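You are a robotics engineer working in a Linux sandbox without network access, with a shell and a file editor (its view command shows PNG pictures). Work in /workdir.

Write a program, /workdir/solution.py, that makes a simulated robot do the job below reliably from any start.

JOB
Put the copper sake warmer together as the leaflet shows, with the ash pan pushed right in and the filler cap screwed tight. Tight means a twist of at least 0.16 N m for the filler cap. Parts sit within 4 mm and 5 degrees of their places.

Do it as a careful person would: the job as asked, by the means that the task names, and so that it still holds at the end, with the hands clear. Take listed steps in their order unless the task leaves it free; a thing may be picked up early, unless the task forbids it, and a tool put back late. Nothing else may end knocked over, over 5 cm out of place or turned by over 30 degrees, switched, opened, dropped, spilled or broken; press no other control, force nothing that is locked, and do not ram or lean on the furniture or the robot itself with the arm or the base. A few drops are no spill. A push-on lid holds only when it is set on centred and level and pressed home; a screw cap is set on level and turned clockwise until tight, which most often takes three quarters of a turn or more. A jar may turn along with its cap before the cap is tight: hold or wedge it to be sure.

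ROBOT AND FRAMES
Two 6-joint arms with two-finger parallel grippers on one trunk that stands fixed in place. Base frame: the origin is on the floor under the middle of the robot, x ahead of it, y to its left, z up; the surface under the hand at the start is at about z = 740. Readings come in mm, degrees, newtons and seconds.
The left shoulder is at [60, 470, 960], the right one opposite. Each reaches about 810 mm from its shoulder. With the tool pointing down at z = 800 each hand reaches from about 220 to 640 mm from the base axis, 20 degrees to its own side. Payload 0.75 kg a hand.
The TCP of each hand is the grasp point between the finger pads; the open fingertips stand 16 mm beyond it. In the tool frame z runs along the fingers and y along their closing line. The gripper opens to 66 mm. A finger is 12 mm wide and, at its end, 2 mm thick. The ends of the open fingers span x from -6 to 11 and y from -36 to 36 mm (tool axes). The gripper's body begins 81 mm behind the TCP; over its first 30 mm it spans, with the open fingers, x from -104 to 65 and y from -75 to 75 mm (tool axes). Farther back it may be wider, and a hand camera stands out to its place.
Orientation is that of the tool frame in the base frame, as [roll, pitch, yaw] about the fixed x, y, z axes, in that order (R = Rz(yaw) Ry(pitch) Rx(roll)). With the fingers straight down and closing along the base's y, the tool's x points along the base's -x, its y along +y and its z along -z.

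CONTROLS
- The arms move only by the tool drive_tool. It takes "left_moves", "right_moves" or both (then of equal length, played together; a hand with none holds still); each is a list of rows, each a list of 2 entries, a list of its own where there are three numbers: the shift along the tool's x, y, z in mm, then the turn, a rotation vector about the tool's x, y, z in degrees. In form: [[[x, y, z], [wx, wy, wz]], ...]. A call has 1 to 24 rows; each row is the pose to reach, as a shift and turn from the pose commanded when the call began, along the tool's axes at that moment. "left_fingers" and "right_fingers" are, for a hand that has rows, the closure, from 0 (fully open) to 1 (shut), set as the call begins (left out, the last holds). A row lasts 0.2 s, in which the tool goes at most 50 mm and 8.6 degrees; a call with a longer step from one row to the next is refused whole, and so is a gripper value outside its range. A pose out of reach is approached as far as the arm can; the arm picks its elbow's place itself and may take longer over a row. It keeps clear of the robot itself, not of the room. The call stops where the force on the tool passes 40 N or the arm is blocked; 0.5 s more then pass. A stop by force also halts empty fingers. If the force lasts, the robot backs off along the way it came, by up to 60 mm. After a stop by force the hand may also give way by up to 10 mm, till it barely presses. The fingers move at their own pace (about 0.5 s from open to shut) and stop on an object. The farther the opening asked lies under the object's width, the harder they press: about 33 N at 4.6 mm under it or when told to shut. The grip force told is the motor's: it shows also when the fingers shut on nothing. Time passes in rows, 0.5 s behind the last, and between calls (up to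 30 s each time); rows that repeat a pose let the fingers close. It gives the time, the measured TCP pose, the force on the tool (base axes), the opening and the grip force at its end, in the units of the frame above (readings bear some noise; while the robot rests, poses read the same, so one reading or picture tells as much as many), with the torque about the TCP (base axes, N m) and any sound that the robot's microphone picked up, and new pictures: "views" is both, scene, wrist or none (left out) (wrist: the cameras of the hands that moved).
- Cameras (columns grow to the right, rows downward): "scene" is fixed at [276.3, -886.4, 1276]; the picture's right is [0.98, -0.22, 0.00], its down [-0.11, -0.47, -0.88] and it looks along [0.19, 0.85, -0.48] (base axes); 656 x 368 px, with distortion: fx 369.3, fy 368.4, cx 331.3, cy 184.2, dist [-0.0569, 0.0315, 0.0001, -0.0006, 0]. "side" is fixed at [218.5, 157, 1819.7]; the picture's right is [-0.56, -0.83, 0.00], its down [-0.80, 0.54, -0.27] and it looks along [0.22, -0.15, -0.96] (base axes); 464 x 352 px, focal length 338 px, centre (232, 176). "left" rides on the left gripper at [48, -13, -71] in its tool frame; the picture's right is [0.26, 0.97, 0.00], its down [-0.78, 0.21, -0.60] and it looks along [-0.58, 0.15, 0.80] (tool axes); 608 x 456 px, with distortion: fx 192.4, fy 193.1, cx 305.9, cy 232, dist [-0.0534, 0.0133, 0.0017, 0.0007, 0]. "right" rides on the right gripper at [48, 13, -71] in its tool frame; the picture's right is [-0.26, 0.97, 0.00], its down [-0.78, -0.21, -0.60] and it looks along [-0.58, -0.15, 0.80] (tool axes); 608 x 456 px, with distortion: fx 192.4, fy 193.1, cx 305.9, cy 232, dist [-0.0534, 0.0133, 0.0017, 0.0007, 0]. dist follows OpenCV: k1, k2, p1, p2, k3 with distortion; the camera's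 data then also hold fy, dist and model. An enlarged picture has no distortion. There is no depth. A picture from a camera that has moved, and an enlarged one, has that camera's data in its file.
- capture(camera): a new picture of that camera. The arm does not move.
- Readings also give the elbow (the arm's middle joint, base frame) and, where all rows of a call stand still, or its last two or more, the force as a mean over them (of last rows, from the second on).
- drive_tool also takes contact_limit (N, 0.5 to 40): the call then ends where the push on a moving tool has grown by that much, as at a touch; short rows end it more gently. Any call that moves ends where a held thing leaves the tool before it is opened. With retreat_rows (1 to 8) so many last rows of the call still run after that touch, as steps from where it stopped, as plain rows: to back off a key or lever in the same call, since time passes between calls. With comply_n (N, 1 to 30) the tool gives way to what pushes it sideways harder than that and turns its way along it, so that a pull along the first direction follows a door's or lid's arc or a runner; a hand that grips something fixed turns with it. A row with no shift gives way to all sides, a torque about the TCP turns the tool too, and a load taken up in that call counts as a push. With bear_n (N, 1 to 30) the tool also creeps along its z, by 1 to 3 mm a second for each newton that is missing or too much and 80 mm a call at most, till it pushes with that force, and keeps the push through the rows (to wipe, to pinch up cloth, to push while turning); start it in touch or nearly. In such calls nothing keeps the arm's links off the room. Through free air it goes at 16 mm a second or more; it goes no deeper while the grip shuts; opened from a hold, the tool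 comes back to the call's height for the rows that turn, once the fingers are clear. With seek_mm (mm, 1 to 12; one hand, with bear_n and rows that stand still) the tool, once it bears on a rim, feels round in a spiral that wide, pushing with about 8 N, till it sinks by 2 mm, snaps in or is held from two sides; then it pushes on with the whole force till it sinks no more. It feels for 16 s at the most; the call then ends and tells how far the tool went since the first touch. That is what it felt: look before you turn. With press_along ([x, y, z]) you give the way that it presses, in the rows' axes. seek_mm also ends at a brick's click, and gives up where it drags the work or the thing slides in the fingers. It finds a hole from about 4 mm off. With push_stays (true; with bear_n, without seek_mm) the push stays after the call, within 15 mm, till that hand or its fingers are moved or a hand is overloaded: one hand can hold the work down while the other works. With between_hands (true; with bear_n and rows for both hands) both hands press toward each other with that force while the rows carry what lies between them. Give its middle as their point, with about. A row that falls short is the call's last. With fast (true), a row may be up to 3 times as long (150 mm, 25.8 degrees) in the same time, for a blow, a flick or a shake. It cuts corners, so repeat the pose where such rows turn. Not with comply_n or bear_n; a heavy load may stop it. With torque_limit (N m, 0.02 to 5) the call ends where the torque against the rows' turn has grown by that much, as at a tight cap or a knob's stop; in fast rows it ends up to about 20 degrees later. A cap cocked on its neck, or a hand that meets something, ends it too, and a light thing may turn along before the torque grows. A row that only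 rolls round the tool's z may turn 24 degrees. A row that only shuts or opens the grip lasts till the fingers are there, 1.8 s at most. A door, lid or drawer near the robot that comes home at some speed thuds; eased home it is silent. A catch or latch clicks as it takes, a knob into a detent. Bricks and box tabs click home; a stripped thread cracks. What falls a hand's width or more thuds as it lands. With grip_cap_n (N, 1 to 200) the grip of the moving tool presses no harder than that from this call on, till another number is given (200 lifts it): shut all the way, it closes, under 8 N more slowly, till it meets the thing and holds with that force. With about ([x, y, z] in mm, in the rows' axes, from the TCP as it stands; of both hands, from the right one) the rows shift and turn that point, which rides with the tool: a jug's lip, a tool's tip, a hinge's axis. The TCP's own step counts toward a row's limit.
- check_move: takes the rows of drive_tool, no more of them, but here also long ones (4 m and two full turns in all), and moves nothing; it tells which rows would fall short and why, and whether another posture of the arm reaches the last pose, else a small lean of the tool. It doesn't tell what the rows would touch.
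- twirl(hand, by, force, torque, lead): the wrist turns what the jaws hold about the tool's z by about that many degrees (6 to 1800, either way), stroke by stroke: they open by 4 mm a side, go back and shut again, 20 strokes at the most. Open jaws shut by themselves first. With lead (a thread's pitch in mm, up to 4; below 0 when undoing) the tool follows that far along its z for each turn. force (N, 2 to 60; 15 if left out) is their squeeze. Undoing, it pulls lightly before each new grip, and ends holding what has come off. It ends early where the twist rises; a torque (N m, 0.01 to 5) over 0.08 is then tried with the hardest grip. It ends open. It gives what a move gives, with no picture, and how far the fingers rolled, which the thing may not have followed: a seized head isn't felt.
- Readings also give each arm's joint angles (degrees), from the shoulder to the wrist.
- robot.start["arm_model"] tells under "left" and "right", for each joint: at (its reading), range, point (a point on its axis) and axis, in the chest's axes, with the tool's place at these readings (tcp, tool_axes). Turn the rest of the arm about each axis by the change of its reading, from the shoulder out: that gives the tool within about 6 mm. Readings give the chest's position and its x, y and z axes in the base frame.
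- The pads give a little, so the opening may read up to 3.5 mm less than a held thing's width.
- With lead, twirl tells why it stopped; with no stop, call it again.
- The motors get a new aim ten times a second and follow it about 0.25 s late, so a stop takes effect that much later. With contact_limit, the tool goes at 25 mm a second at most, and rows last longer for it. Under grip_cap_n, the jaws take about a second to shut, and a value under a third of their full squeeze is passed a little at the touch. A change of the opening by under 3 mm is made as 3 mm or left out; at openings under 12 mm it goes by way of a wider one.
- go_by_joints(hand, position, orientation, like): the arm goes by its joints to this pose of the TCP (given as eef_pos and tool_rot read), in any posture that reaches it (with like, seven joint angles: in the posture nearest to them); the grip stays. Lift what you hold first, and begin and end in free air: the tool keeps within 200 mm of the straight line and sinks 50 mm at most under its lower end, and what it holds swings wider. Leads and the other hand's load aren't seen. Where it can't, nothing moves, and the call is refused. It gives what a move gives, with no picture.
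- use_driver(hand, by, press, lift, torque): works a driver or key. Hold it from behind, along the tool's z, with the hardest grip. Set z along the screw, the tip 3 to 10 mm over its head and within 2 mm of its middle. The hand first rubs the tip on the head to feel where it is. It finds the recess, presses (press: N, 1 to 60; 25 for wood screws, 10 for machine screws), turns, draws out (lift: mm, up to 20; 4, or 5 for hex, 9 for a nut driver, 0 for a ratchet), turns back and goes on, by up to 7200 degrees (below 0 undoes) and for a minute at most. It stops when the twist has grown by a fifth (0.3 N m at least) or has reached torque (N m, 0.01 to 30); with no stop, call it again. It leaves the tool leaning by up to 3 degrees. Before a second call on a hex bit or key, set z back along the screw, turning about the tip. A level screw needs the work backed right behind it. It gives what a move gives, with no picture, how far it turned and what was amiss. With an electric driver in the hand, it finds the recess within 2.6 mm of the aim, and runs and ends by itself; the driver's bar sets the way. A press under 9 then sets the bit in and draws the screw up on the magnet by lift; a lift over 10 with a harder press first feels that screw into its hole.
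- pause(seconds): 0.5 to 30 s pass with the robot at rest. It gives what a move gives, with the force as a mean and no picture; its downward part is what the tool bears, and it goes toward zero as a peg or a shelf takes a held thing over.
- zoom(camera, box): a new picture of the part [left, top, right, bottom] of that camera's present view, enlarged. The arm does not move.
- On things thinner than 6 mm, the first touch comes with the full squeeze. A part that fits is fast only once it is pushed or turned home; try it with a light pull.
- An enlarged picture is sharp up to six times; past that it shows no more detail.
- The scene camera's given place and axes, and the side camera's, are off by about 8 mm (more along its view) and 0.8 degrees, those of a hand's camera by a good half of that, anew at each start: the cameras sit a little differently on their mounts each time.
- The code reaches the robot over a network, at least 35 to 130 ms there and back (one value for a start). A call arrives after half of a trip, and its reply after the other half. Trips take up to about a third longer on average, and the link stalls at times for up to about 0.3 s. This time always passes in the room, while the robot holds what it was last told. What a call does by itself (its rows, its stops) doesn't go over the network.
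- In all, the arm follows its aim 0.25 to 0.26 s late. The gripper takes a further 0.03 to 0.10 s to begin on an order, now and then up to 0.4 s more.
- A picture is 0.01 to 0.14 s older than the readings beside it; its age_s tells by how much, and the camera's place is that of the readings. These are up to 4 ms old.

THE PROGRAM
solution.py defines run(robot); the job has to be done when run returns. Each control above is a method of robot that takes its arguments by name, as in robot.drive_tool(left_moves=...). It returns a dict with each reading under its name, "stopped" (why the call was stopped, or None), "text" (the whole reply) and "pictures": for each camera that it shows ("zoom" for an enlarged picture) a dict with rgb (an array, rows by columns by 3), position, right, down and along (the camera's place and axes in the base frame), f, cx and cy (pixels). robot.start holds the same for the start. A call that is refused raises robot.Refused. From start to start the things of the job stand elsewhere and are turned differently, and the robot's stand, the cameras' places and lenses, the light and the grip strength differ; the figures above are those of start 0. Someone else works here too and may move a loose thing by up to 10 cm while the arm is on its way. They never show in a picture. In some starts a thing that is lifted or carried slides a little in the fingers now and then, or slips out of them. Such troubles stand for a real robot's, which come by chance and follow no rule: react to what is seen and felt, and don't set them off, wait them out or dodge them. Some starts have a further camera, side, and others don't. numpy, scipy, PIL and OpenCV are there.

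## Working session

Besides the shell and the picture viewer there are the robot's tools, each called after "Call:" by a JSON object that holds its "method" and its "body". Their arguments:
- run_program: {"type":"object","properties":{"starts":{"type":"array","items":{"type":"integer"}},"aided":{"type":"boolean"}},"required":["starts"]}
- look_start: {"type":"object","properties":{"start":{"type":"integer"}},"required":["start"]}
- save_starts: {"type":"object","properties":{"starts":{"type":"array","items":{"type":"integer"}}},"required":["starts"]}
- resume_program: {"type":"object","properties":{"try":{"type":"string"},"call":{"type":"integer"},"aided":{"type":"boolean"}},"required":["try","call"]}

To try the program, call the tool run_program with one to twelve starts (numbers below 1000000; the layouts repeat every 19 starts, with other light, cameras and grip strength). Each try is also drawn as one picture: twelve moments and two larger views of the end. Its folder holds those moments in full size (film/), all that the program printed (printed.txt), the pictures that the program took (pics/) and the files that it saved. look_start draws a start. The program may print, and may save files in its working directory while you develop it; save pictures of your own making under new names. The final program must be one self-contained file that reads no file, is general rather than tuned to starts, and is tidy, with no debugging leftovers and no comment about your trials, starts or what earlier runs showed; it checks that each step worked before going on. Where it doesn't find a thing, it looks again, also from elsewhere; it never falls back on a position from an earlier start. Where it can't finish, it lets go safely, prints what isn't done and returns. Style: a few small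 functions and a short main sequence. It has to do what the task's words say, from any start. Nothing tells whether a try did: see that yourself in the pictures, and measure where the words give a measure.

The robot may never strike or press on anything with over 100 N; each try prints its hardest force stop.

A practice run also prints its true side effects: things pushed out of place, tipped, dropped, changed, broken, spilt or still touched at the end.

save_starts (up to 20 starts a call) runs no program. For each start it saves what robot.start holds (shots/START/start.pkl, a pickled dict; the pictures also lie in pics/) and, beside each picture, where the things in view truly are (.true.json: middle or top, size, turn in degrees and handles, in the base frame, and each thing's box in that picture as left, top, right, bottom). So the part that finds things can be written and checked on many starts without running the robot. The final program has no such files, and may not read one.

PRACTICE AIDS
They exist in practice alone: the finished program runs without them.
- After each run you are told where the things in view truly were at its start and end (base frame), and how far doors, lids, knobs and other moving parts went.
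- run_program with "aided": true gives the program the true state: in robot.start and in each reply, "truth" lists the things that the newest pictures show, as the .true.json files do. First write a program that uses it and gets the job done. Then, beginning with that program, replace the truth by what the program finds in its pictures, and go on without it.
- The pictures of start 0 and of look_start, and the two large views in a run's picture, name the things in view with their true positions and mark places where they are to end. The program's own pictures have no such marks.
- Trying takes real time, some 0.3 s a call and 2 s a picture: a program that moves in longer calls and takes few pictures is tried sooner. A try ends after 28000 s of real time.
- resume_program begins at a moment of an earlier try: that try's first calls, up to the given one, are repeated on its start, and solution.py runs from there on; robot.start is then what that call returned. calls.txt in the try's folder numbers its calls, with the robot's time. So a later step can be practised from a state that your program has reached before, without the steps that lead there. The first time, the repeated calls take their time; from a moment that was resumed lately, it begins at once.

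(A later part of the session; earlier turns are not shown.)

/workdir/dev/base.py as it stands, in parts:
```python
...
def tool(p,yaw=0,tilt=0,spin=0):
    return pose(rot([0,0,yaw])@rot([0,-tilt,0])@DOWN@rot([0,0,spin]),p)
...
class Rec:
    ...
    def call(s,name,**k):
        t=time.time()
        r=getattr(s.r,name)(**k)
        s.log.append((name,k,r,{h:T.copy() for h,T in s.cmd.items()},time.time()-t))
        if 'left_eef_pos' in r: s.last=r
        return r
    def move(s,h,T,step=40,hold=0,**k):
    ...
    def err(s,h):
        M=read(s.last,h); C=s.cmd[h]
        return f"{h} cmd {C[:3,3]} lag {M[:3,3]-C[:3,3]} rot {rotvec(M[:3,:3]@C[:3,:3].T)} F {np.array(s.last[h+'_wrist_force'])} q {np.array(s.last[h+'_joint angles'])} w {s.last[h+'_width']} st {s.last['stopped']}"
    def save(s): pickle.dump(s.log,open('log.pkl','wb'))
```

Call:
{"method": "run_program", "body": {"starts": [0]}}

```text
start 0: the program ran to its end; ended at 63 s after 64 calls; force stops 0; side effects: none; picture: runs/003_start0/film.png
truly, at the start (base frame, mm): copper warmer body middle [568.0, -74.0, 809.0], turned -84.0 degrees; ash pan middle [412.0, 155.0, 755.0], turned -95.0 degrees; iron fire pot middle [546.0, 289.0, 778.0], turned -104.0 degrees; charcoal briquette middle [412.0, 253.0, 763.0], turned -69.0 degrees; snack grill middle [594.0, 175.0, 772.0], turned 5.0 degrees; bath cover middle [380.0, -369.0, 757.0], turned -106.0 degrees; tin beaker middle [607.0, -323.0, 798.0], turned -64.0 degrees; beaker lid middle [387.0, -62.0, 754.0], turned -103.0 degrees; tin beaker middle [611.0, -430.0, 798.0], turned -95.0 degrees; beaker lid middle [411.0, -153.0, 754.0], turned -59.0 degrees; sake thermometer middle [629.0, 354.0, 786.0], turned -90.0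 degrees; filler cap middle [433.0, 33.0, 749.0], turned -89.0 degrees
truly, at the end (base frame, mm): copper warmer body middle [568.0, -74.0, 809.0], turned -84.0 degrees; ash pan middle [412.0, 155.0, 755.0], turned -95.0 degrees; iron fire pot middle [546.0, 289.0, 778.0], turned -104.0 degrees; charcoal briquette middle [412.0, 253.0, 763.0], turned -69.0 degrees; snack grill middle [594.0, 175.0, 772.0], turned 5.0 degrees; bath cover middle [380.0, -369.0, 757.0], turned -106.0 degrees; tin beaker middle [607.0, -323.0, 798.0], turned -64.0 degrees; beaker lid middle [387.0, -62.0, 754.0], turned -103.0 degrees; tin beaker middle [611.0, -430.0, 798.0], turned -95.0 degrees; beaker lid middle [411.0, -153.0, 754.0], turned -59.0 degrees; sake thermometer middle [629.0, 354.0, 786.0], turned -90.0 degrees; filler cap middle [433.0, 33.0, 749.0], turned -89.0 degrees
 -1.4 -4. ] rot [0.2 0.5 0.1] F [ 4.9 -4.3  0.2] q [39.4 31.4  0.  56.3  0.2 92.8 39.4] w 0.0 st None
left cmd [ 450.  150. 1002.] lag [-0.4 -1.3 -4.9] rot [0.2 0.5 0.1] F [ 1.4 -1.  -2.3] q [39.4 31.4  0.  56.3  0.2 92.8 39.4] w 0.0 st None
left cmd [ 450.  150. 1003.] lag [-0.4 -1.3 -5.8] rot [0.2 0.5 0.1] F [ 0.3 -0.9 -2.8] q [39.4 31.4  0.  56.3  0.2 92.8 39.4] w 0.0 st None
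left cmd [ 450.  150. 1004.] lag [-0.7 -0.8 -6.6] rot [0.3 0.7 0.1] F [-2.8  1.  -6. ] q [39.4 31.4  0.  56.3  0.2 93.  39.4] w 0.0 st None
left cmd [ 450.  150. 1006.] lag [-0.8 -0.5 -6. ] rot [ 0.3  0.7 -0. ] F [-5.3  4.3 -6.2] q [39.4 31.4  0.  55.9  0.2 93.5 39.4] w 0.0 st None
left cmd [ 450.  150. 1008.] lag [-1.2 -0.3 -6.9] rot [ 0.3  0.7 -0. ] F [-6.5  3.7 -6.1] q [39.4 31.4  0.  55.6  0.2 93.8 39.4] w 0.0 st None
left cmd [ 450.  150. 1010.] lag [-0.7 -0.2 -5.4] rot [ 0.2  0.6 -0. ] F [-6.   5.9 -6.4] q [39.4 31.4  0.  55.   0.2 94.3 39.4] w 0.0 st None
left cmd [ 450.  150. 1008.] lag [-0.6 -0.2 -3.2] rot [ 0.2  0.6 -0. ] F [ 2.8 -2.2 -0.5] q [39.4 31.4  0.  54.9  0.2 94.4 39.4] w 0.0 st None
left cmd [ 450.  150. 1006.] lag [ 0.  -0.8 -1.1] rot [ 0.1  0.4 -0. ] F [ 8.6 -7.6  4.6] q [39.4 31.3  0.  55.   0.2 94.1 39.4] w 0.0 st None
left cmd [ 450.  150. 1004.] lag [ 0.3 -1.  -2. ] rot [ 0.   0.4 -0. ] F [10.3 -8.9  4.7] q [39.4 31.3  0.  55.5  0.2 93.4 39.4] w 0.0 st None
left cmd [ 450.  150. 1002.] lag [ 0.3 -1.3 -1.1] rot [-0.   0.3 -0. ] F [ 9.9 -8.7  4.7] q [39.3 31.3  0.  55.7  0.2 93.2 39.4] w 0.0 st None
left cmd [ 450.  150. 1000.] lag [ 0.  -0.6 -2.7] rot [ 0.1  0.5 -0. ] F [ 8.6 -7.4  3.6] q [39.3 31.3  0.  56.4  0.2 92.7 39.3] w 0.0 st None
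left cmd [450. 150. 998.] lag [ 0.5 -1.  -2.1] rot [ 0.1  0.4 -0. ] F [10.2 -8.3  5.3] q [39.3 31.3  0.  56.7  0.2 92.3 39.3] w 0.0 st None
left cmd [450. 150. 996.] lag [ 0.5 -1.1 -2.5] rot [ 0.   0.4 -0. ] F [10.2 -7.4  4.7] q [39.3 31.3  0.  57.2  0.2 91.9 39.3] w 0.0 st None
left cmd [450. 150. 994.] lag [ 0.3 -1.  -2.4] rot [ 0.1  0.4 -0. ] F [ 9.7 -8.6  3.7] q [39.3 31.3  0.  57.5  0.2 91.5 39.3] w 0.0 st None
left cmd [450. 150. 996.] lag [ 0.3 -0.9 -4.4] rot [0.1 0.4 0.1] F [ 4.2 -3.9  0.6] q [39.3 31.3  0.  57.5  0.2 91.5 39.3] w 0.0 st None
left cmd [450. 150. 998.] lag [-0.4 -0.3 -6.1] rot [0.2 0.6 0.1] F [-2.4  3.5 -5.5] q [39.3 31.3  0.  57.5  0.2 91.8 39.3] w 0.0 st None
left cmd [ 450.  150. 1000.] lag [-0.7  0.1 -6.8] rot [0.3 0.7 0.1] F [-4.8  3.9 -6.5] q [39.3 31.3  0.  57.3  0.2 92.2 39.3] w 0.0 st None
```

```bash
cd /workdir; head -c 9500 runs/003_start0/printed.txt; ls runs/003_start0/pics | grep png; python3 - <<'E'
import pickle,cv2,numpy as np
L=pickle.load(open('runs/003_start0/log.pkl','rb'))
print([(l[0][:3],round(l[4],1)) for l in L[1:16]])
ims=[p['rgb'][:,:,::-1] for l in L[1:] for p in l[2].get('pictures',{}).values()]
print([i.shape for i in ims])
ims=[cv2.resize(i,(608,456)) for i in ims]
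while len(ims)%3: ims.append(ims[0]*0)
cv2.imwrite('pics/a.png',np.vstack([np.hstack(ims[i:i+3]) for i in range(0,len(ims),3)]))
E
```

```text
clock: 1.0
left_eef_pos: [398.4, 151.7, 1051.9]
left_tool_rot: [-179.9, 0.1, -179.7]
left_wrist_force: [-10.2, 8.7, -5.7]
left_wrist_torque: [-0.22, -0.15, 0.02]
left_width: 65.9
left_grasp_force: 0.2
left_joint angles: [43.2, 21.7, 0.0, 61.7, 0.1, 96.5, 43.5]
left_elbow: [181.1, 356.2, 1217.0]
right_eef_pos: [306.7, -175.5, 1063.3]
right_tool_rot: [-179.4, -0.5, -179.8]
right_wrist_force: [4.0, 4.5, 3.8]
right_wrist_torque: [-0.21, 0.18, -0.01]
right_width: 65.9
right_grasp_force: 0.0
right_joint angles: [50.1, 5.4, 0.0, 82.8, 0.0, 92.7, 49.8]
right_elbow: [116.0, -403.1, 1253.1]
left joints allow a turn about the tool's z of: [210.0, -130.0]
chest position: [-0.1, 0.1, 960.2]
chest axes: [[1.0, 0.0, 0.0], [0.0, 1.0, 0.0], [0.0, 0.0, 1.0]]
left cmd [ 400.  150. 1050.] lag [-1.6  1.7  1.9] rot [-0.1 -0.1  0.3] F [-10.2   8.7  -5.7] q [43.2 21.7  0.  61.7  0.1 96.5 43.5] w 65.9 st None
{'stopped': None, 'text': 'left hand would fall short: row 1 (row 1: the arm is stretched; short by 316.0 mm and 0.0 degrees; no clear posture reaches the last pose from here)', 'left hand would fall short': 'row 1 (row 1: the arm is stretched; short by 316.0 mm and 0.0 degrees; no clear posture reaches the last pose from here)', 'pictures': {}}
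left cmd [ 400.  150. 1050.] lag [-0.9  1.5  2.4] rot [-0.2 -0.2  0.3] F [-9.6  9.2 -5. ] q [43.2 21.8  0.  61.4  0.  96.6 43.5] w 65.9 st None
right cmd [ 400. -100. 1100.] lag [-0.8 -1.8 -0.4] rot [-0.3 -0.1 -0.1] F [-9.9 -5.9 -4.3] q [ 33.9   9.4   0.   81.4  39.5  66.  -65. ] w 65.9 st None
left cmd [ 400.  150. 1050.] lag [-1.   0.5  1.9] rot [-0.1  0.  -0.4] F [-1.7  0.6  1.4] q [ 43.2  22.1   0.   61.1   0.2  96.8 132.8] w 65.9 st None
left cmd [ 400.  150. 1050.] lag [-0.9  0.4  1.8] rot [-0.2 -0.   0.1] F [-2.5  2.8 -0.5] q [43.2 22.1  0.  61.1  0.2 96.8 43.3] w 0.0 st None
right cmd [ 350. -350. 1100.] lag [-0.7  1.7 -3.8] rot [0.5 0.6 0.5] F [-0.3  0.6 -4.6] q [22.4 -8.1  0.  92.2  0.7 96.3 21.9] w 65.9 st None
left cmd [ 451.  150. 1000.] lag [-2.1  3.1  1.6] rot [0.1 0.3 0.3] F [-12.3   8.8  -4.3] q [39.1 30.3  0.  57.3  0.2 92.7 39.3] w 0.0 st None
left cmd [ 452.  150. 1000.] lag [-1.6  1.9  1.9] rot [-0.2 -0.   0.2] F [-12.8  11.6  -5.3] q [39.1 30.6  0.  56.8  0.2 92.6 39.3] w 0.0 st None
left cmd [ 453.  150. 1000.] lag [-1.6  1.   1.6] rot [-0.2 -0.   0.1] F [-13.7  10.8  -5.7] q [39.1 30.8  0.  56.5  0.2 92.6 39.2] w 0.0 st None
left cmd [ 454.  150. 1000.] lag [-2.1  0.6  2.1] rot [-0.2 -0.   0.1] F [-13.5  10.8  -6.4] q [39.1 31.   0.  56.1  0.2 92.8 39.1] w 0.0 st None
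left cmd [ 456.  150. 1000.] lag [-2.  -0.1  1.5] rot [-0.2 -0.1 -0. ] F [-14.9  10.8  -5.4] q [39.  31.5  0.  55.3  0.2 93.  39. ] w 0.0 st None
left cmd [ 458.  150. 1000.] lag [-2.   0.1  1.6] rot [-0.2 -0.   0. ] F [-14.5  10.1  -5.8] q [38.8 31.9  0.  54.6  0.2 93.3 38.8] w 0.0 st None
left cmd [ 460.  150. 1000.] lag [-1.7  0.1  1.3] rot [-0.2 -0.   0. ] F [-15.   10.6  -5.3] q [38.7 32.4  0.  53.9  0.2 93.6 38.7] w 0.0 st None
left cmd [ 458.  150. 1000.] lag [0.5 0.  1.2] rot [-0.2 -0.   0. ] F [ 6.6 -5.1  3.6] q [38.7 32.5  0.  53.7  0.2 93.7 38.7] w 0.0 st None
left cmd [ 456.  150. 1000.] lag [ 1.5  0.5 -1.2] rot [ 0.   0.2 -0. ] F [ 8.4 -5.8  4.6] q [38.7 32.5  0.  54.2  0.2 93.5 38.7] w 0.0 st None
left cmd [ 454.  150. 1000.] lag [ 1.9  0.5 -5.4] rot [ 0.3  0.6 -0. ] F [ 12.7 -10.    4.6] q [38.8 32.5  0.  55.   0.2 93.2 38.8] w 0.0 st None
left cmd [ 452.  150. 1000.] lag [ 1.7  0.5 -9.1] rot [ 0.6  1.  -0. ] F [ 17.2 -13.7   3.4] q [39.  32.4  0.  55.8  0.2 92.9 39. ] w 0.0 st None
left cmd [ 450.  150. 1000.] lag [ 2.   0.2 -9.4] rot [0.6 1.  0.1] F [ 17.  -13.5   4.6] q [39.1 32.2  0.  56.3  0.2 92.7 39.1] w 0.0 st None
left cmd [ 448.  150. 1000.] lag [ 1.4  0.5 -9.7] rot [0.6 1.  0.1] F [ 17.1 -13.3   4.1] q [39.3 31.6  0.  57.3  0.2 92.3 39.3] w 0.0 st None
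left cmd [ 446.  150. 1000.] lag [ 2.1  0.4 -8.7] rot [0.6 1.  0.1] F [ 16.9 -14.    3.5] q [39.4 31.3  0.  57.7  0.2 92.2 39.4] w 0.0 st None
left cmd [ 444.  150. 1000.] lag [ 2.3  0.5 -9.2] rot [0.6 0.9 0.1] F [ 17.  -13.8   5. ] q [39.5 30.9  0.  58.4  0.2 91.8 39.5] w 0.0 st None
left cmd [ 446.  150. 1000.] lag [ 0.2  0.5 -9.2] rot [0.5 0.9 0.1] F [ 4.  -3.7 -1.5] q [39.5 30.9  0.  58.4  0.2 91.8 39.5] w 0.0 st None
left cmd [ 448.  150. 1000.] lag [-0.8 -0.3 -6.5] rot [0.3 0.7 0.1] F [-6.   5.  -5.4] q [39.5 30.9  0.  58.   0.2 91.9 39.5] w 0.0 st None
left cmd [ 450.  150. 1000.] lag [-1.7 -0.7 -3.2] rot [ 0.1  0.3 -0. ] F [-9.7  7.6 -5.6] q [39.5 30.8  0.  57.3  0.2 92.2 39.5] w 0.0 st None
left cmd [ 450.  151. 1000.] lag [-1.1 -1.2 -2.4] rot [ 0.1  0.4 -0. ] F [-2.4  1.  -1.9] q [39.4 30.9  0.  57.2  0.2 92.3 39.4] w 0.0 st None
left cmd [ 450.  152. 1000.] lag [-0.3 -1.1 -2.4] rot [0.1 0.4 0.1] F [ 0.9 -2.  -0.3] q [39.2 30.9  0.  57.2  0.2 92.3 39.3] w 0.0 st None
left cmd [ 450.  153. 1000.] lag [-0.3 -2.1 -2.4] rot [0.1 0.4 0.1] F [ 0.4 -1.8  0.7] q [39.2 30.8  0.  57.2  0.2 92.3 39.3] w 0.0 st None
left cmd [ 450.  154. 1000.] lag [-0.1 -2.  -3.3] rot [ 0.1  0.4 -0. ] F [ 9.9 -9.6  5.4] q [39.1 30.8  0.  57.4  0.2 92.2 39.1] w 0.0 st None
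left cmd [ 450.  156. 1000.] lag [ 0.1 -1.8 -6.9] rot [ 0.4  0.8 -0. ] F [ 14.1 -11.4   3.8] q [38.9 30.8  0.  58.   0.2 92.  38.9] w 0.0 st None
left cmd [ 450.  158. 1000.] lag [ 0.6 -2.2 -8.5] rot [ 0.5  0.9 -0. ] F [ 16.1 -12.7   3.9] q [38.7 30.8  0.  58.4  0.2 91.8 38.7] w 0.0 st None
left cmd [ 450.  160. 1000.] lag [ 0.1 -2.1 -9.1] rot [ 0.5  1.  -0. ] F [ 16.6 -14.1   3.6] q [38.6 30.5  0.  59.1  0.2 91.5 38.5] w 0.0 st None
left cmd [ 450.  158. 1000.] lag [ 0.   0.  -9.2] rot [ 0.5  1.  -0. ] F [ 6.2 -5.1 -1.4] q [38.6 30.4  0.  59.2  0.2 91.5 38.5] w 0.0 st None
left cmd [ 450.  156. 1000.] lag [ 0.7  1.5 -7.6] rot [ 0.4  0.8 -0. ] F [-4.6  2.2 -6.3] q [38.6 30.4  0.  58.9  0.2 91.5 38.5] w 0.0 st None
left cmd [ 450.  154. 1000.] lag [ 0.2  1.6 -5.1] rot [ 0.2  0.6 -0. ] F [-6.4  5.4 -5.4] q [38.8 30.4  0.  58.5  0.2 91.8 38.8] w 0.0 st None
left cmd [ 450.  152. 1000.] lag [ 0.5  2.  -1.4] rot [-0.   0.2  0.1] F [-9.2  7.7 -5.6] q [38.9 30.4  0.  57.7  0.2 92.1 38.9] w 0.0 st None
left cmd [ 450.  150. 1000.] lag [0.6 2.1 2.1] rot [-0.2 -0.   0.1] F [-13.7  11.2  -5.6] q [39.1 30.5  0.  57.   0.2 92.4 39.1] w 0.0 st None
left cmd [ 450.  148. 1000.] lag [-0.3  2.6  1.4] rot [-0.2  0.  -0. ] F [-14.   10.9  -5.4] q [39.3 30.6  0.  56.9  0.2 92.5 39.3] w 0.0 st None
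left cmd [ 450.  146. 1000.] lag [0.5 2.6 1.2] rot [-0.2 -0.   0.1] F [-13.   11.7  -5.7] q [39.4 31.   0.  56.2  0.2 92.7 39.4] w 0.0 st None
left cmd [ 450.  144. 1000.] lag [0.5 2.3 1.9] rot [-0.3  0.  -0. ] F [-13.5  11.3  -5.5] q [39.6 31.4  0.  55.4  0.2 93.  39.6] w 0.0 st None
left cmd [ 450.  146. 1000.] lag [0.6 0.2 2.1] rot [-0.3  0.  -0. ] F [ 1.7 -1.9  1.4] q [39.6 31.4  0.  55.4  0.2 93.  39.6] w 0.0 st None
left cmd [ 450.  148. 1000.] lag [ 0.1 -1.6  1.1] rot [-0.1  0.1  0. ] F [ 7.1 -6.2  4.1] q [39.6 31.4  0.  55.6  0.2 93.  39.6] w 0.0 st None
left cmd [ 450.  150. 1000.] lag [-0.3 -1.5 -3. ] rot [ 0.2  0.5 -0. ] F [ 11.1 -10.2   4.3] q [39.4 31.4  0.  56.3  0.2 92.8 39.4] w 0.0 st None
left cmd [ 450.  150. 1001.] lag [-0.3 -1.4 -4. ] rot [0.2 0.5 0.1] F [ 4.9 -4.3  0.2] q [39.4 31.4  0.  56.3  0.2 92.8 39.4] w 0.0 st None
left cmd [ 450.  150. 1002.] lag [-0.4 -1.3 -4.9] rot [0.2 0.5 0.1] F [ 1.4 -1.  -2.3] q [39.4 31.4  0.  56.3  0.2 92.8 39.4] w 0.0 st None
left cmd [ 450.  150. 1003.] lag [-0.4 -1.3 -5.8] rot [0.2 0.5 0.1] F [ 0.3 -0.9 -2.8] q [39.4 31.4  0.  56.3  0.2 92.8 39.4] w 0.0 st None
left cmd [ 450.  150. 1004.] lag [-0.7 -0.8 -6.6] rot [0.3 0.7 0.1] F [-2.8  1.  -6. ] q [39.4 31.4  0.  56.3  0.2 93.  39.4] w 0.0 st None
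left cmd [ 450.  150. 1006.] lag [-0.8 -0.5 -6. ] rot [ 0.3  0.7 -0. ] F [-5.3  4.3 -6.2] q [39.4 31.4  0.  55.9  0.2 93.5 39.4] w 0.0 st None
left cmd [ 450.  150. 1008.] lag [-1.2 -0.3 -6.9] rot [ 0.3  0.7 -0. ] F [-6.5  3.7 -6.1] q [39.4 31.4  0.  55.6  0.2 93.8 39.4] w 0.0 st None
left cmd [ 450.  150. 1010.] lag [-0.7 -0.2 -5.4] rot [ 0.2  0.6 -0. ] F [-6.   5.9 -6.4] q [39.4 31.4  0.  55.   0.2 94.3 39.4] w 0.0 st None
left cmd [ 450.  150. 1008.] lag [-0.6 -0.2 -3.2] rot [ 0.2  0.6 -0. ] F [ 2.8 -2.2 -0.5] q [39.4 31.4  0.  54.9  0.2 94.4 39.4] w 0.0 st None
left cmd [ 450.  150. 1006.] lag [ 0.  -0.8 -1.1] rot [ 0.1  0.4 -0. ] F [ 8.6 -7.6  4.6] q [39.4 31.3  0.  55.   0.2 94.1 39.4] w 0.0 st None
left cmd [ 450.  150. 1004.] lag [ 0.3 -1.  -2. ] rot [ 0.   0.4 -0. ] F [10.3 -8.9  4.7] q [39.4 31.3  0.  55.5  0.2 93.4 39.4] w 0.0 st None
left cmd [ 450.  150. 1002.] lag [ 0.3 -1.3 -1.1] rot [-0.   0.3 -0. ] F [ 9.9 -8.7  4.7] q [39.3 31.3  0.  55.7  0.2 93.2 39.4] w 0.0 st None
left cmd [ 450.  150. 1000.] lag [ 0.  -0.6 -2.7] rot [ 0.1  0.5 -0. ] F [ 8.6 -7.4  3.6] q [39.3 31.3  0.  56.4  0.2 92.7 39.3] w 0.0 st None
left cmd [450. 150. 998.] lag [ 0.5 -1.  -2.1] rot [ 0.1  0.4 -0. ] F [10.2 -8.3  5.3] q [39.3 31.3  0.  56.7  0.2 92.3 39.3] w 0.0 st None
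left cmd [450. 150. 996.] lag [ 0.5 -1.1 -2.5] rot [ 0.   0.4 -0. ] F [10.2 -7.4  4.7] q [39.3 31.3  0.  57.2  0.2 91.9 39.3] w 0.0 st None
left cmd [450. 150. 994.] lag [ 0.3 -1.  -2.4] rot [ 0.1  0.4 -0. ] F [ 9.7 -8.6  3.7] q [39.3 31.3  0.  57.5  0.2 91.5 39.3] w 0.0 st None
left cmd [450. 150. 996.] lag [ 0.3 -0.9 -4.4] rot [0.1 0.4 0.1] F [ 4.2 -3.9  0.6] q [39.3 31.3  0.  57.5  0.2 91.5 39.3] w 0.0 st None
left cmd [450. 150. 998.] lag [-0.4 -0.3 -6.1] rot [0.2 0.6 0.1] F [-2.4  3.5 -5.5] q [39.3 000_left.png
000_right.png
000_scene.png
000_side.png
001_left.png
004_right.png
006_zoom.png
007_left.png
008_right.png
009_left.png
011_right.png
012_right.png
[('dri', 1.1), ('che', 0.2), ('pau', 1.3), ('dri', 2.4), ('zoo', 0.7), ('dri', 2.3), ('cap', 0.6), ('dri', 2.3), ('cap', 0.9), ('dri', 2.4), ('dri', 0.7), ('dri', 0.5), ('dri', 0.7), ('dri', 0.5), ('dri', 0.5)]
[(456, 608, 3), (456, 608, 3), (454, 608, 3), (456, 608, 3), (456, 608, 3), (456, 608, 3), (456, 608, 3), (456, 608, 3)]
```

View /workdir/pics/a.png

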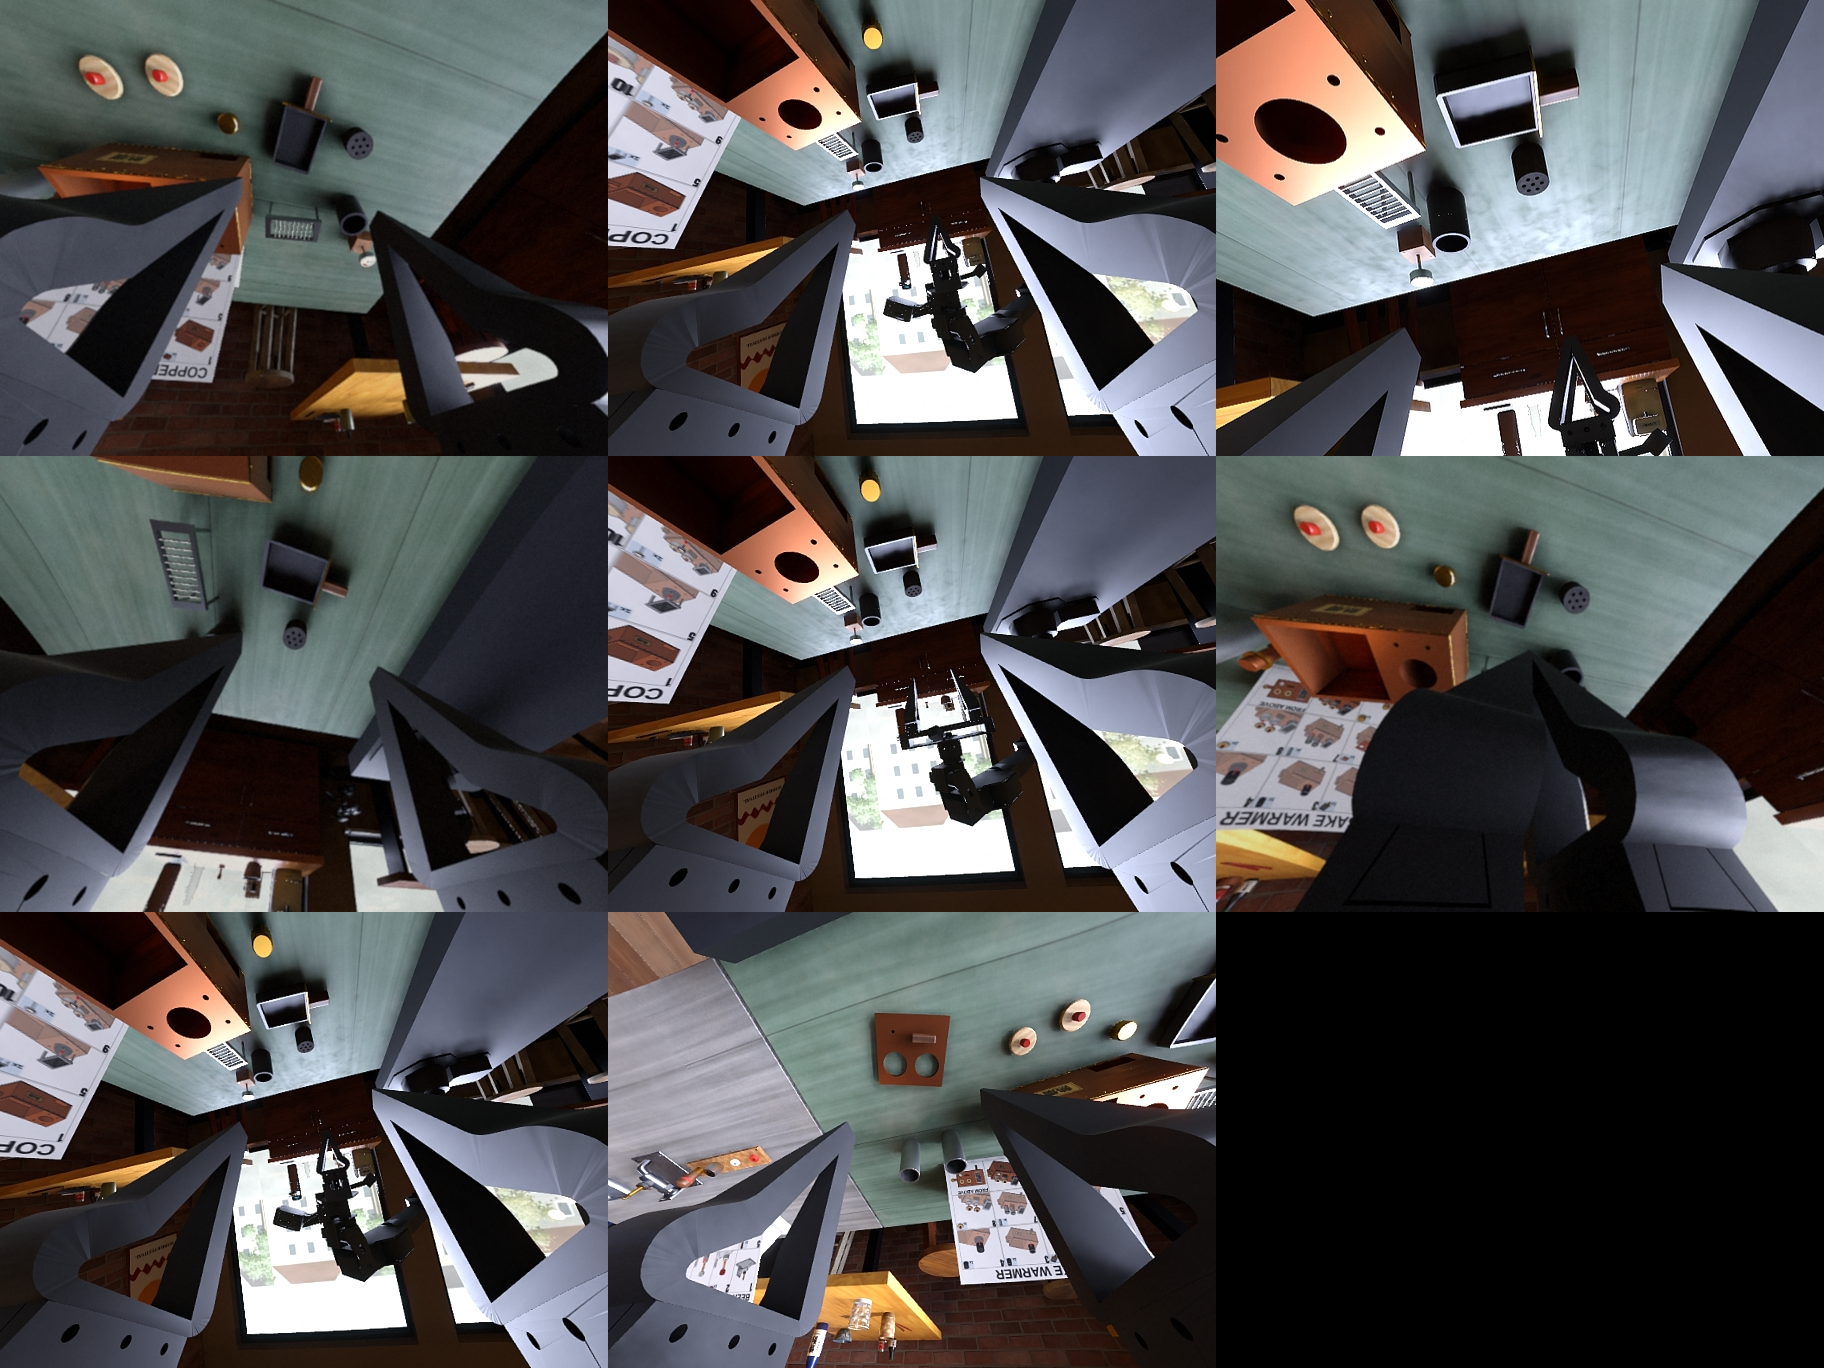

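```bash
cd /workdir; cat >> dev/base.py <<'E'
def project(p,X):
    A=np.array([p['right'],p['down'],p['along']]); c=(np.atleast_2d(X)-p['position'])@A.T
    x,y=c[:,0]/c[:,2],c[:,1]/c[:,2]
    if 'dist' in p:
        k1,k2,p1,p2,k3=p['dist']; r=x*x+y*y; g=1+k1*r+k2*r*r
        x,y=x*g+2*p1*x*y+p2*(r+2*x*x),y*g+p1*(r+2*y*y)+2*p2*x*y
    return np.c_[p['f']*x+p['cx'],p.get('fy',p['f'])*y+p['cy']]
def aim(target,d,yaw=0,tilt=0,spin=0,x=15):
    T=tool([0,0,0],yaw,tilt,spin); T[:3,3]=np.array(target)-T[:3,:3]@[x,0,d]; return T
def shoot(R,h,target,rad,name):
    p=R.call('capture',camera=h)['pictures'][h]
    u=project(p,target)[0]; s=max(52,p['f']*rad/np.linalg.norm(np.array(target)-p['position'])*1.5)
    box=[max(0,u[0]-s),max(0,u[1]-s*.75),min(608,u[0]+s),min(456,u[1]+s*.75)]
    z=R.call('zoom',camera=h,box=[int(b) for b in box])['pictures']['zoom']
    cv2.imwrite(name+'.png',z['rgb'][:,:,::-1]); print(name,len(R.log)-1,R.err(h))
E
cat > solution.py <<'E'
import sys; sys.path.insert(0,'/workdir/dev')
from base import *
def run(robot):
    R=Rec(robot)
    try: go(R)
    finally: R.save()
def go(R):
    def view(h,name,t,rad,d,yaw,tilt,spin=0):
        T=aim(t,d,yaw,tilt,spin)
        U=R.cmd[h].copy(); U[2,3]=max(U[2,3],960); R.move(h,U)
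        U=T.copy(); U[2,3]=max(U[2,3],960); R.move(h,U)
        R.move(h,T); shoot(R,h,t,rad,name)
    L,Rr='left','right'
    R.move(Rr,tool([330,-350,1050]))
    view(L,'pan1',[412,155,760],90,110,0,0)
    view(L,'pan2',[412,155,760],90,110,-70,40)
    view(L,'pan3',[412,155,760],90,110,-20,35)
    view(L,'briq1',[412,253,770],40,80,-30,20)
    view(L,'pot1',[546,289,800],50,90,-20,0)
    view(L,'pot2',[546,289,780],60,120,-20,40)
    view(L,'th1',[629,354,800],55,90,0,45)
    view(L,'th2',[629,354,820],40,80,-20,15)
    view(L,'grill1',[594,175,790],70,100,-30,10)
    view(L,'grill2',[594,175,780],70,120,-70,40)
    view(L,'grill3',[594,175,780],70,120,0,45)
    view(L,'body1',[560,20,860],90,110,-40,15)
    view(L,'body2',[565,-50,860],170,190,-45,25)
    view(L,'body3',[500,10,770],70,150,-20,45)
    view(L,'cap1',[433,33,755],25,80,-30,25)
    R.move(L,tool([400,100,1000])); R.move(L,tool([330,350,1050]))
    view(Rr,'cover1',[380,-369,745],100,130,0,0)
    view(Rr,'cover2',[380,-369,745],100,120,70,45)
    view(Rr,'cover3',[380,-369,745],100,120,-70,45)
    view(Rr,'beak1',[607,-323,840],50,90,0,10)
    view(Rr,'beak2',[607,-323,800],80,130,10,45)
    view(Rr,'lid1',[411,-153,755],35,70,10,40)
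    view(Rr,'neck1',[582,-210,860],50,80,40,35)
    view(Rr,'body4',[570,-100,860],120,130,30,10)
    view(Rr,'body5',[565,-50,830],170,200,20,40)
    view(Rr,'body6',[500,10,770],70,170,30,50)
E
```

```text
(no output)
```

Call:
{"method": "run_program", "body": {"starts": [0]}}

```text
start 0: the program ran to its end; ended at 114 s after 128 calls; force stops 0; side effects: none; picture: runs/004_start0/film.png
truly, at the start (base frame, mm): copper warmer body middle [568.0, -74.0, 809.0], turned -84.0 degrees; ash pan middle [412.0, 155.0, 755.0], turned -95.0 degrees; iron fire pot middle [546.0, 289.0, 778.0], turned -104.0 degrees; charcoal briquette middle [412.0, 253.0, 763.0], turned -69.0 degrees; snack grill middle [594.0, 175.0, 772.0], turned 5.0 degrees; bath cover middle [380.0, -369.0, 757.0], turned -106.0 degrees; tin beaker middle [607.0, -323.0, 798.0], turned -64.0 degrees; beaker lid middle [387.0, -62.0, 754.0], turned -103.0 degrees; tin beaker middle [611.0, -430.0, 798.0], turned -95.0 degrees; beaker lid middle [411.0, -153.0, 754.0], turned -59.0 degrees; sake thermometer middle [629.0, 354.0, 786.0], turned -90.0 degrees; filler cap middle [433.0, 33.0, 749.0], turned -89.0 degrees
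truly, at the end (base frame, mm): copper warmer body middle [568.0, -74.0, 809.0], turned -84.0 degrees; ash pan middle [412.0, 155.0, 755.0], turned -95.0 degrees; iron fire pot middle [546.0, 289.0, 778.0], turned -104.0 degrees; charcoal briquette middle [412.0, 253.0, 763.0], turned -69.0 degrees; snack grill middle [594.0, 175.0, 772.0], turned 5.0 degrees; bath cover middle [380.0, -369.0, 757.0], turned -106.0 degrees; tin beaker middle [607.0, -323.0, 798.0], turned -64.0 degrees; beaker lid middle [387.0, -62.0, 754.0], turned -103.0 degrees; tin beaker middle [611.0, -430.0, 798.0], turned -95.0 degrees; beaker lid middle [411.0, -153.0, 754.0], turned -59.0 degrees; sake thermometer middle [629.0, 354.0, 786.0], turned -90.0 degrees; filler cap middle [433.0, 33.0, 749.0], turned -89.0 degrees; sake warmer leaflet middle [803.0, -148.0, 873.0], turned -93.0 degrees
-0.4 -0.2 -0.2] F [2.  0.  4.1] q [ 13.5  33.5   0.   84.   46.7  48.1 -84.6] w 65.9 st None
grill3 56 left cmd [519.8 175.  875.5] lag [ 1.  -0.9  7.6] rot [-0.9 -0.1  0.4] F [ 1.8 -1.7  4.1] q [ 42.7  27.3   0.   98.4 -60.7  33.   90. ] w 65.9 st None
body1 61 left cmd [549.3  29.  970.1] lag [-5.5 25.3 -0.9] rot [-2.  -5.1  7. ] F [-11.4  10.7  -1.6] q [42.1 54.1  0.  22.7 -4.5 83.4  8.6] w 65.9 st None
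body2 66 left cmd [ 517.8   -2.8 1038.5] lag [ -6.2  22.6 -17.8] rot [-0.9 -3.7  7.1] F [ 12.7 -14.2   2.5] q [46.7 43.7  0.  34.6 -6.  73.9  8.6] w 65.9 st None
body3 71 left cmd [410.3  42.6 886.7] lag [ 2.3  3.3 -6.8] rot [-2.6 -5.2  7.1] F [ 0.2 -1.8  4.1] q [ 62.4  29.7   0.   98.3 -72.3  37.5 105.1] w 65.9 st None
cap1 76 left cmd [415.5  43.1 833.8] lag [ 6.8  2.8 -6.6] rot [-2.6 -5.5  7.1] F [ 0.9 -2.7  3.9] q [ 55.2  35.4   0.   89.5 -31.5  32.2  55.7] w 65.9 st None
cover1 83 right cmd [ 395. -369.  875.] lag [1.7 2.  4.4] rot [ 0.6 -0.1  0. ] F [1.4 0.6 4.8] q [ 16.7   8.5   0.  115.7   0.7  55.6  16.3] w 65.9 st None
cover2 88 right cmd [ 354.6 -438.8  840.5] lag [1.5 3.4 3.4] rot [ 0.9 -0.5  0.4] F [ 1.5 -0.2  4.4] q [ -22.1   11.3    0.   138.8   62.6   53.9 -142.2] w 65.9 st None
cover3 93 right cmd [ 354.6 -299.2  840.5] lag [2.  4.1 5.8] rot [ 0.6 -0.3 -0.1] F [0.7 1.9 3. ] q [ 51.   26.    0.  109.8 -38.7  74.8 142.2] w 65.9 st None
beak1 98 right cmd [ 606.1 -323.   931.2] lag [1.1 0.7 3.7] rot [ 0.4 -0.1  0.1] F [ 1.1 -0.5  4. ] q [15.9 38.6  0.  56.3 -2.4 75.3 16.3] w 65.9 st None
beak2 103 right cmd [ 526.9 -337.1  902.5] lag [1.3 0.  4.7] rot [ 0.4 -0.1 -0.2] F [1.1 1.6 3. ] q [ 18.2  11.4   0.  119.  -50.6   7.4  56.6] w 65.9 st None
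lid1 108 right cmd [ 378.  -158.8  818.3] lag [3.7 1.  5.7] rot [ 0.6 -0.5 -0.5] F [-0.2  1.1  4.1] q [ 56.2  22.1   0.  121.  -78.3  28.6 115.8] w 65.9 st None
neck1 113 right cmd [ 556.3 -231.6  934.1] lag [0.6 0.4 4.2] rot [0.5 0.  0.1] F [0.3 0.3 4. ] q [ 21.8  21.3   0.   91.6  19.1  34.9 -30.9] w 65.9 st None
body4 118 right cmd [ 563.2 -103.9  990.6] lag [ -2.  -18.3  -3.5] rot [ 2.4 -2.7  1.5] F [-9.2 -6.7 -2.1] q [34.8 54.4  0.  17.2 -0.1 94.9  3.2] w 65.9 st None
body5 123 right cmd [455.  -90.  992.9] lag [ -1.7 -20.1 -17.9] rot [ 1.5 -2.   1.4] F [ 8.5  9.9 -0.8] q [ 49.1  14.3   0.   97.9 -33.8  33.4  50.8] w 65.9 st None
body6 128 right cmd [395.6 -50.3 890.8] lag [  2.6 -16.7  -5.5] rot [ 2.9 -3.   1.3] F [1.  0.3 3.6] q [  57.7   21.6    0.   114.  -107.4   21.6  125.5] w 65.9 st None
```

```bash
cd /workdir; cat runs/004_start0/printed.txt | cut -c1-130 | head -12; cat > dev/mont.py <<'E'
import cv2,numpy as np,sys
def mont(ims,out,cols=3,size=(608,456),names=None):
    r=[]
    for k,i in enumerate(ims):
        s=min(size[0]/i.shape[1],size[1]/i.shape[0]); i=cv2.resize(i,None,fx=s,fy=s,interpolation=cv2.INTER_AREA if s<1 else cv2.INTER_CUBIC)
        c=np.zeros((size[1],size[0],3),np.uint8); i=i[:size[1],:size[0]]; c[:i.shape[0],:i.shape[1]]=i
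        if names is not None: cv2.putText(c,str(names[k]),(4,16),0,0.55,(0,255,255),1,cv2.LINE_AA)
        r.append(c)
    while len(r)%cols: r.append(r[0]*0)
    cv2.imwrite(out,np.vstack([np.hstack(r[i:i+cols]) for i in range(0,len(r),cols)]))
if __name__=='__main__':
    mont([cv2.imread(f) for f in sys.argv[3:]],sys.argv[1],int(sys.argv[2]),names=[f.split('/')[-1] for f in sys.argv[3:]])
E
cd runs/004_start0; python3 ../../dev/mont.py ../../pics/a.png 3 pan?.png briq1.png pot?.png th?.png cap1.png;  python3 ../../dev/mont.py ../../pics/b.png 3 grill?.png body?.png; python3 ../../dev/mont.py ../../pics/c.png 3 cover?.png beak?.png lid1.png neck1.png
```

```text
pan1 6 left cmd [427. 155. 870.] lag [ 1.4 -2.5  6.4] rot [-0.4 -0.4  0.1] F [ 1.2 -1.7  4.1] q [40.7 31.   0.  80.5  0.1 68.  40.
pan2 11 left cmd [391.7 210.6 853.9] lag [ 0.7 -2.9  6. ] rot [-0.7 -0.7 -0.5] F [1.6 0.  4.4] q [  25.9   12.9    0.   126.7   73
pan3 16 left cmd [364.3 172.4 858.7] lag [ 2.5 -0.9  6.6] rot [-0.6 -0.5  0.4] F [ 0.5 -1.6  3.7] q [ 52.6  11.1   0.  124.7 -55.6
briq1 21 left cmd [400.5 259.6 850.3] lag [-0.  -2.8  6.4] rot [-0.8 -0.2 -0. ] F [ 2.4 -1.9  4.3] q [ 32.2   9.8   0.  122.5  -0.
pot1 26 left cmd [560.1 283.9 890. ] lag [-0.5 -1.6  3.9] rot [-0.7  0.1  0.1] F [ 3.9 -1.2  3.6] q [20.3 40.1  0.  61.   0.7 78.8
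pot2 31 left cmd [484.3 311.5 881.6] lag [ 1.6 -0.7  4.9] rot [-0.7 -0.1  0.4] F [1.6 0.8 4.8] q [ 20.6   9.6   0.  124.1  -0.9   
th1 36 left cmd [576.  354.  874.2] lag [ 1.1 -2.3  4.6] rot [-1.1 -0.4  0.5] F [ 1.6 -1.3  3.4] q [ 17.3  21.8   0.  109.3 -68.4 
th2 41 left cmd [623.2 356.1 901.2] lag [ 0.5 -1.7  4.1] rot [-0.5 -0.2 -0.2] F [ 1.2 -1.2  5.4] q [ 10.6  37.6   0.   64.7   3.3 
grill1 46 left cmd [591.8 176.3 891.1] lag [ -0.7   0.6 -16.4] rot [0.4 1.9 0.1] F [ 27.  -14.3  -0.4] q [28.7 54.4  0.  38.3  0.8
grill2 51 left cmd [571.5 236.7 881.6] lag [ 0.5 -1.2  5.2] rot [-0.4 -0.2 -0.2] F [2.  0.  4.1] q [ 13.5  33.5   0.   84.   46.7 
grill3 56 left cmd [519.8 175.  875.5] lag [ 1.  -0.9  7.6] rot [-0.9 -0.1  0.4] F [ 1.8 -1.7  4.1] q [ 42.7  27.3   0.   98.4 -60
body1 61 left cmd [549.3  29.  970.1] lag [-5.5 25.3 -0.9] rot [-2.  -5.1  7. ] F [-11.4  10.7  -1.6] q [42.1 54.1  0.  22.7 -4.5 
```

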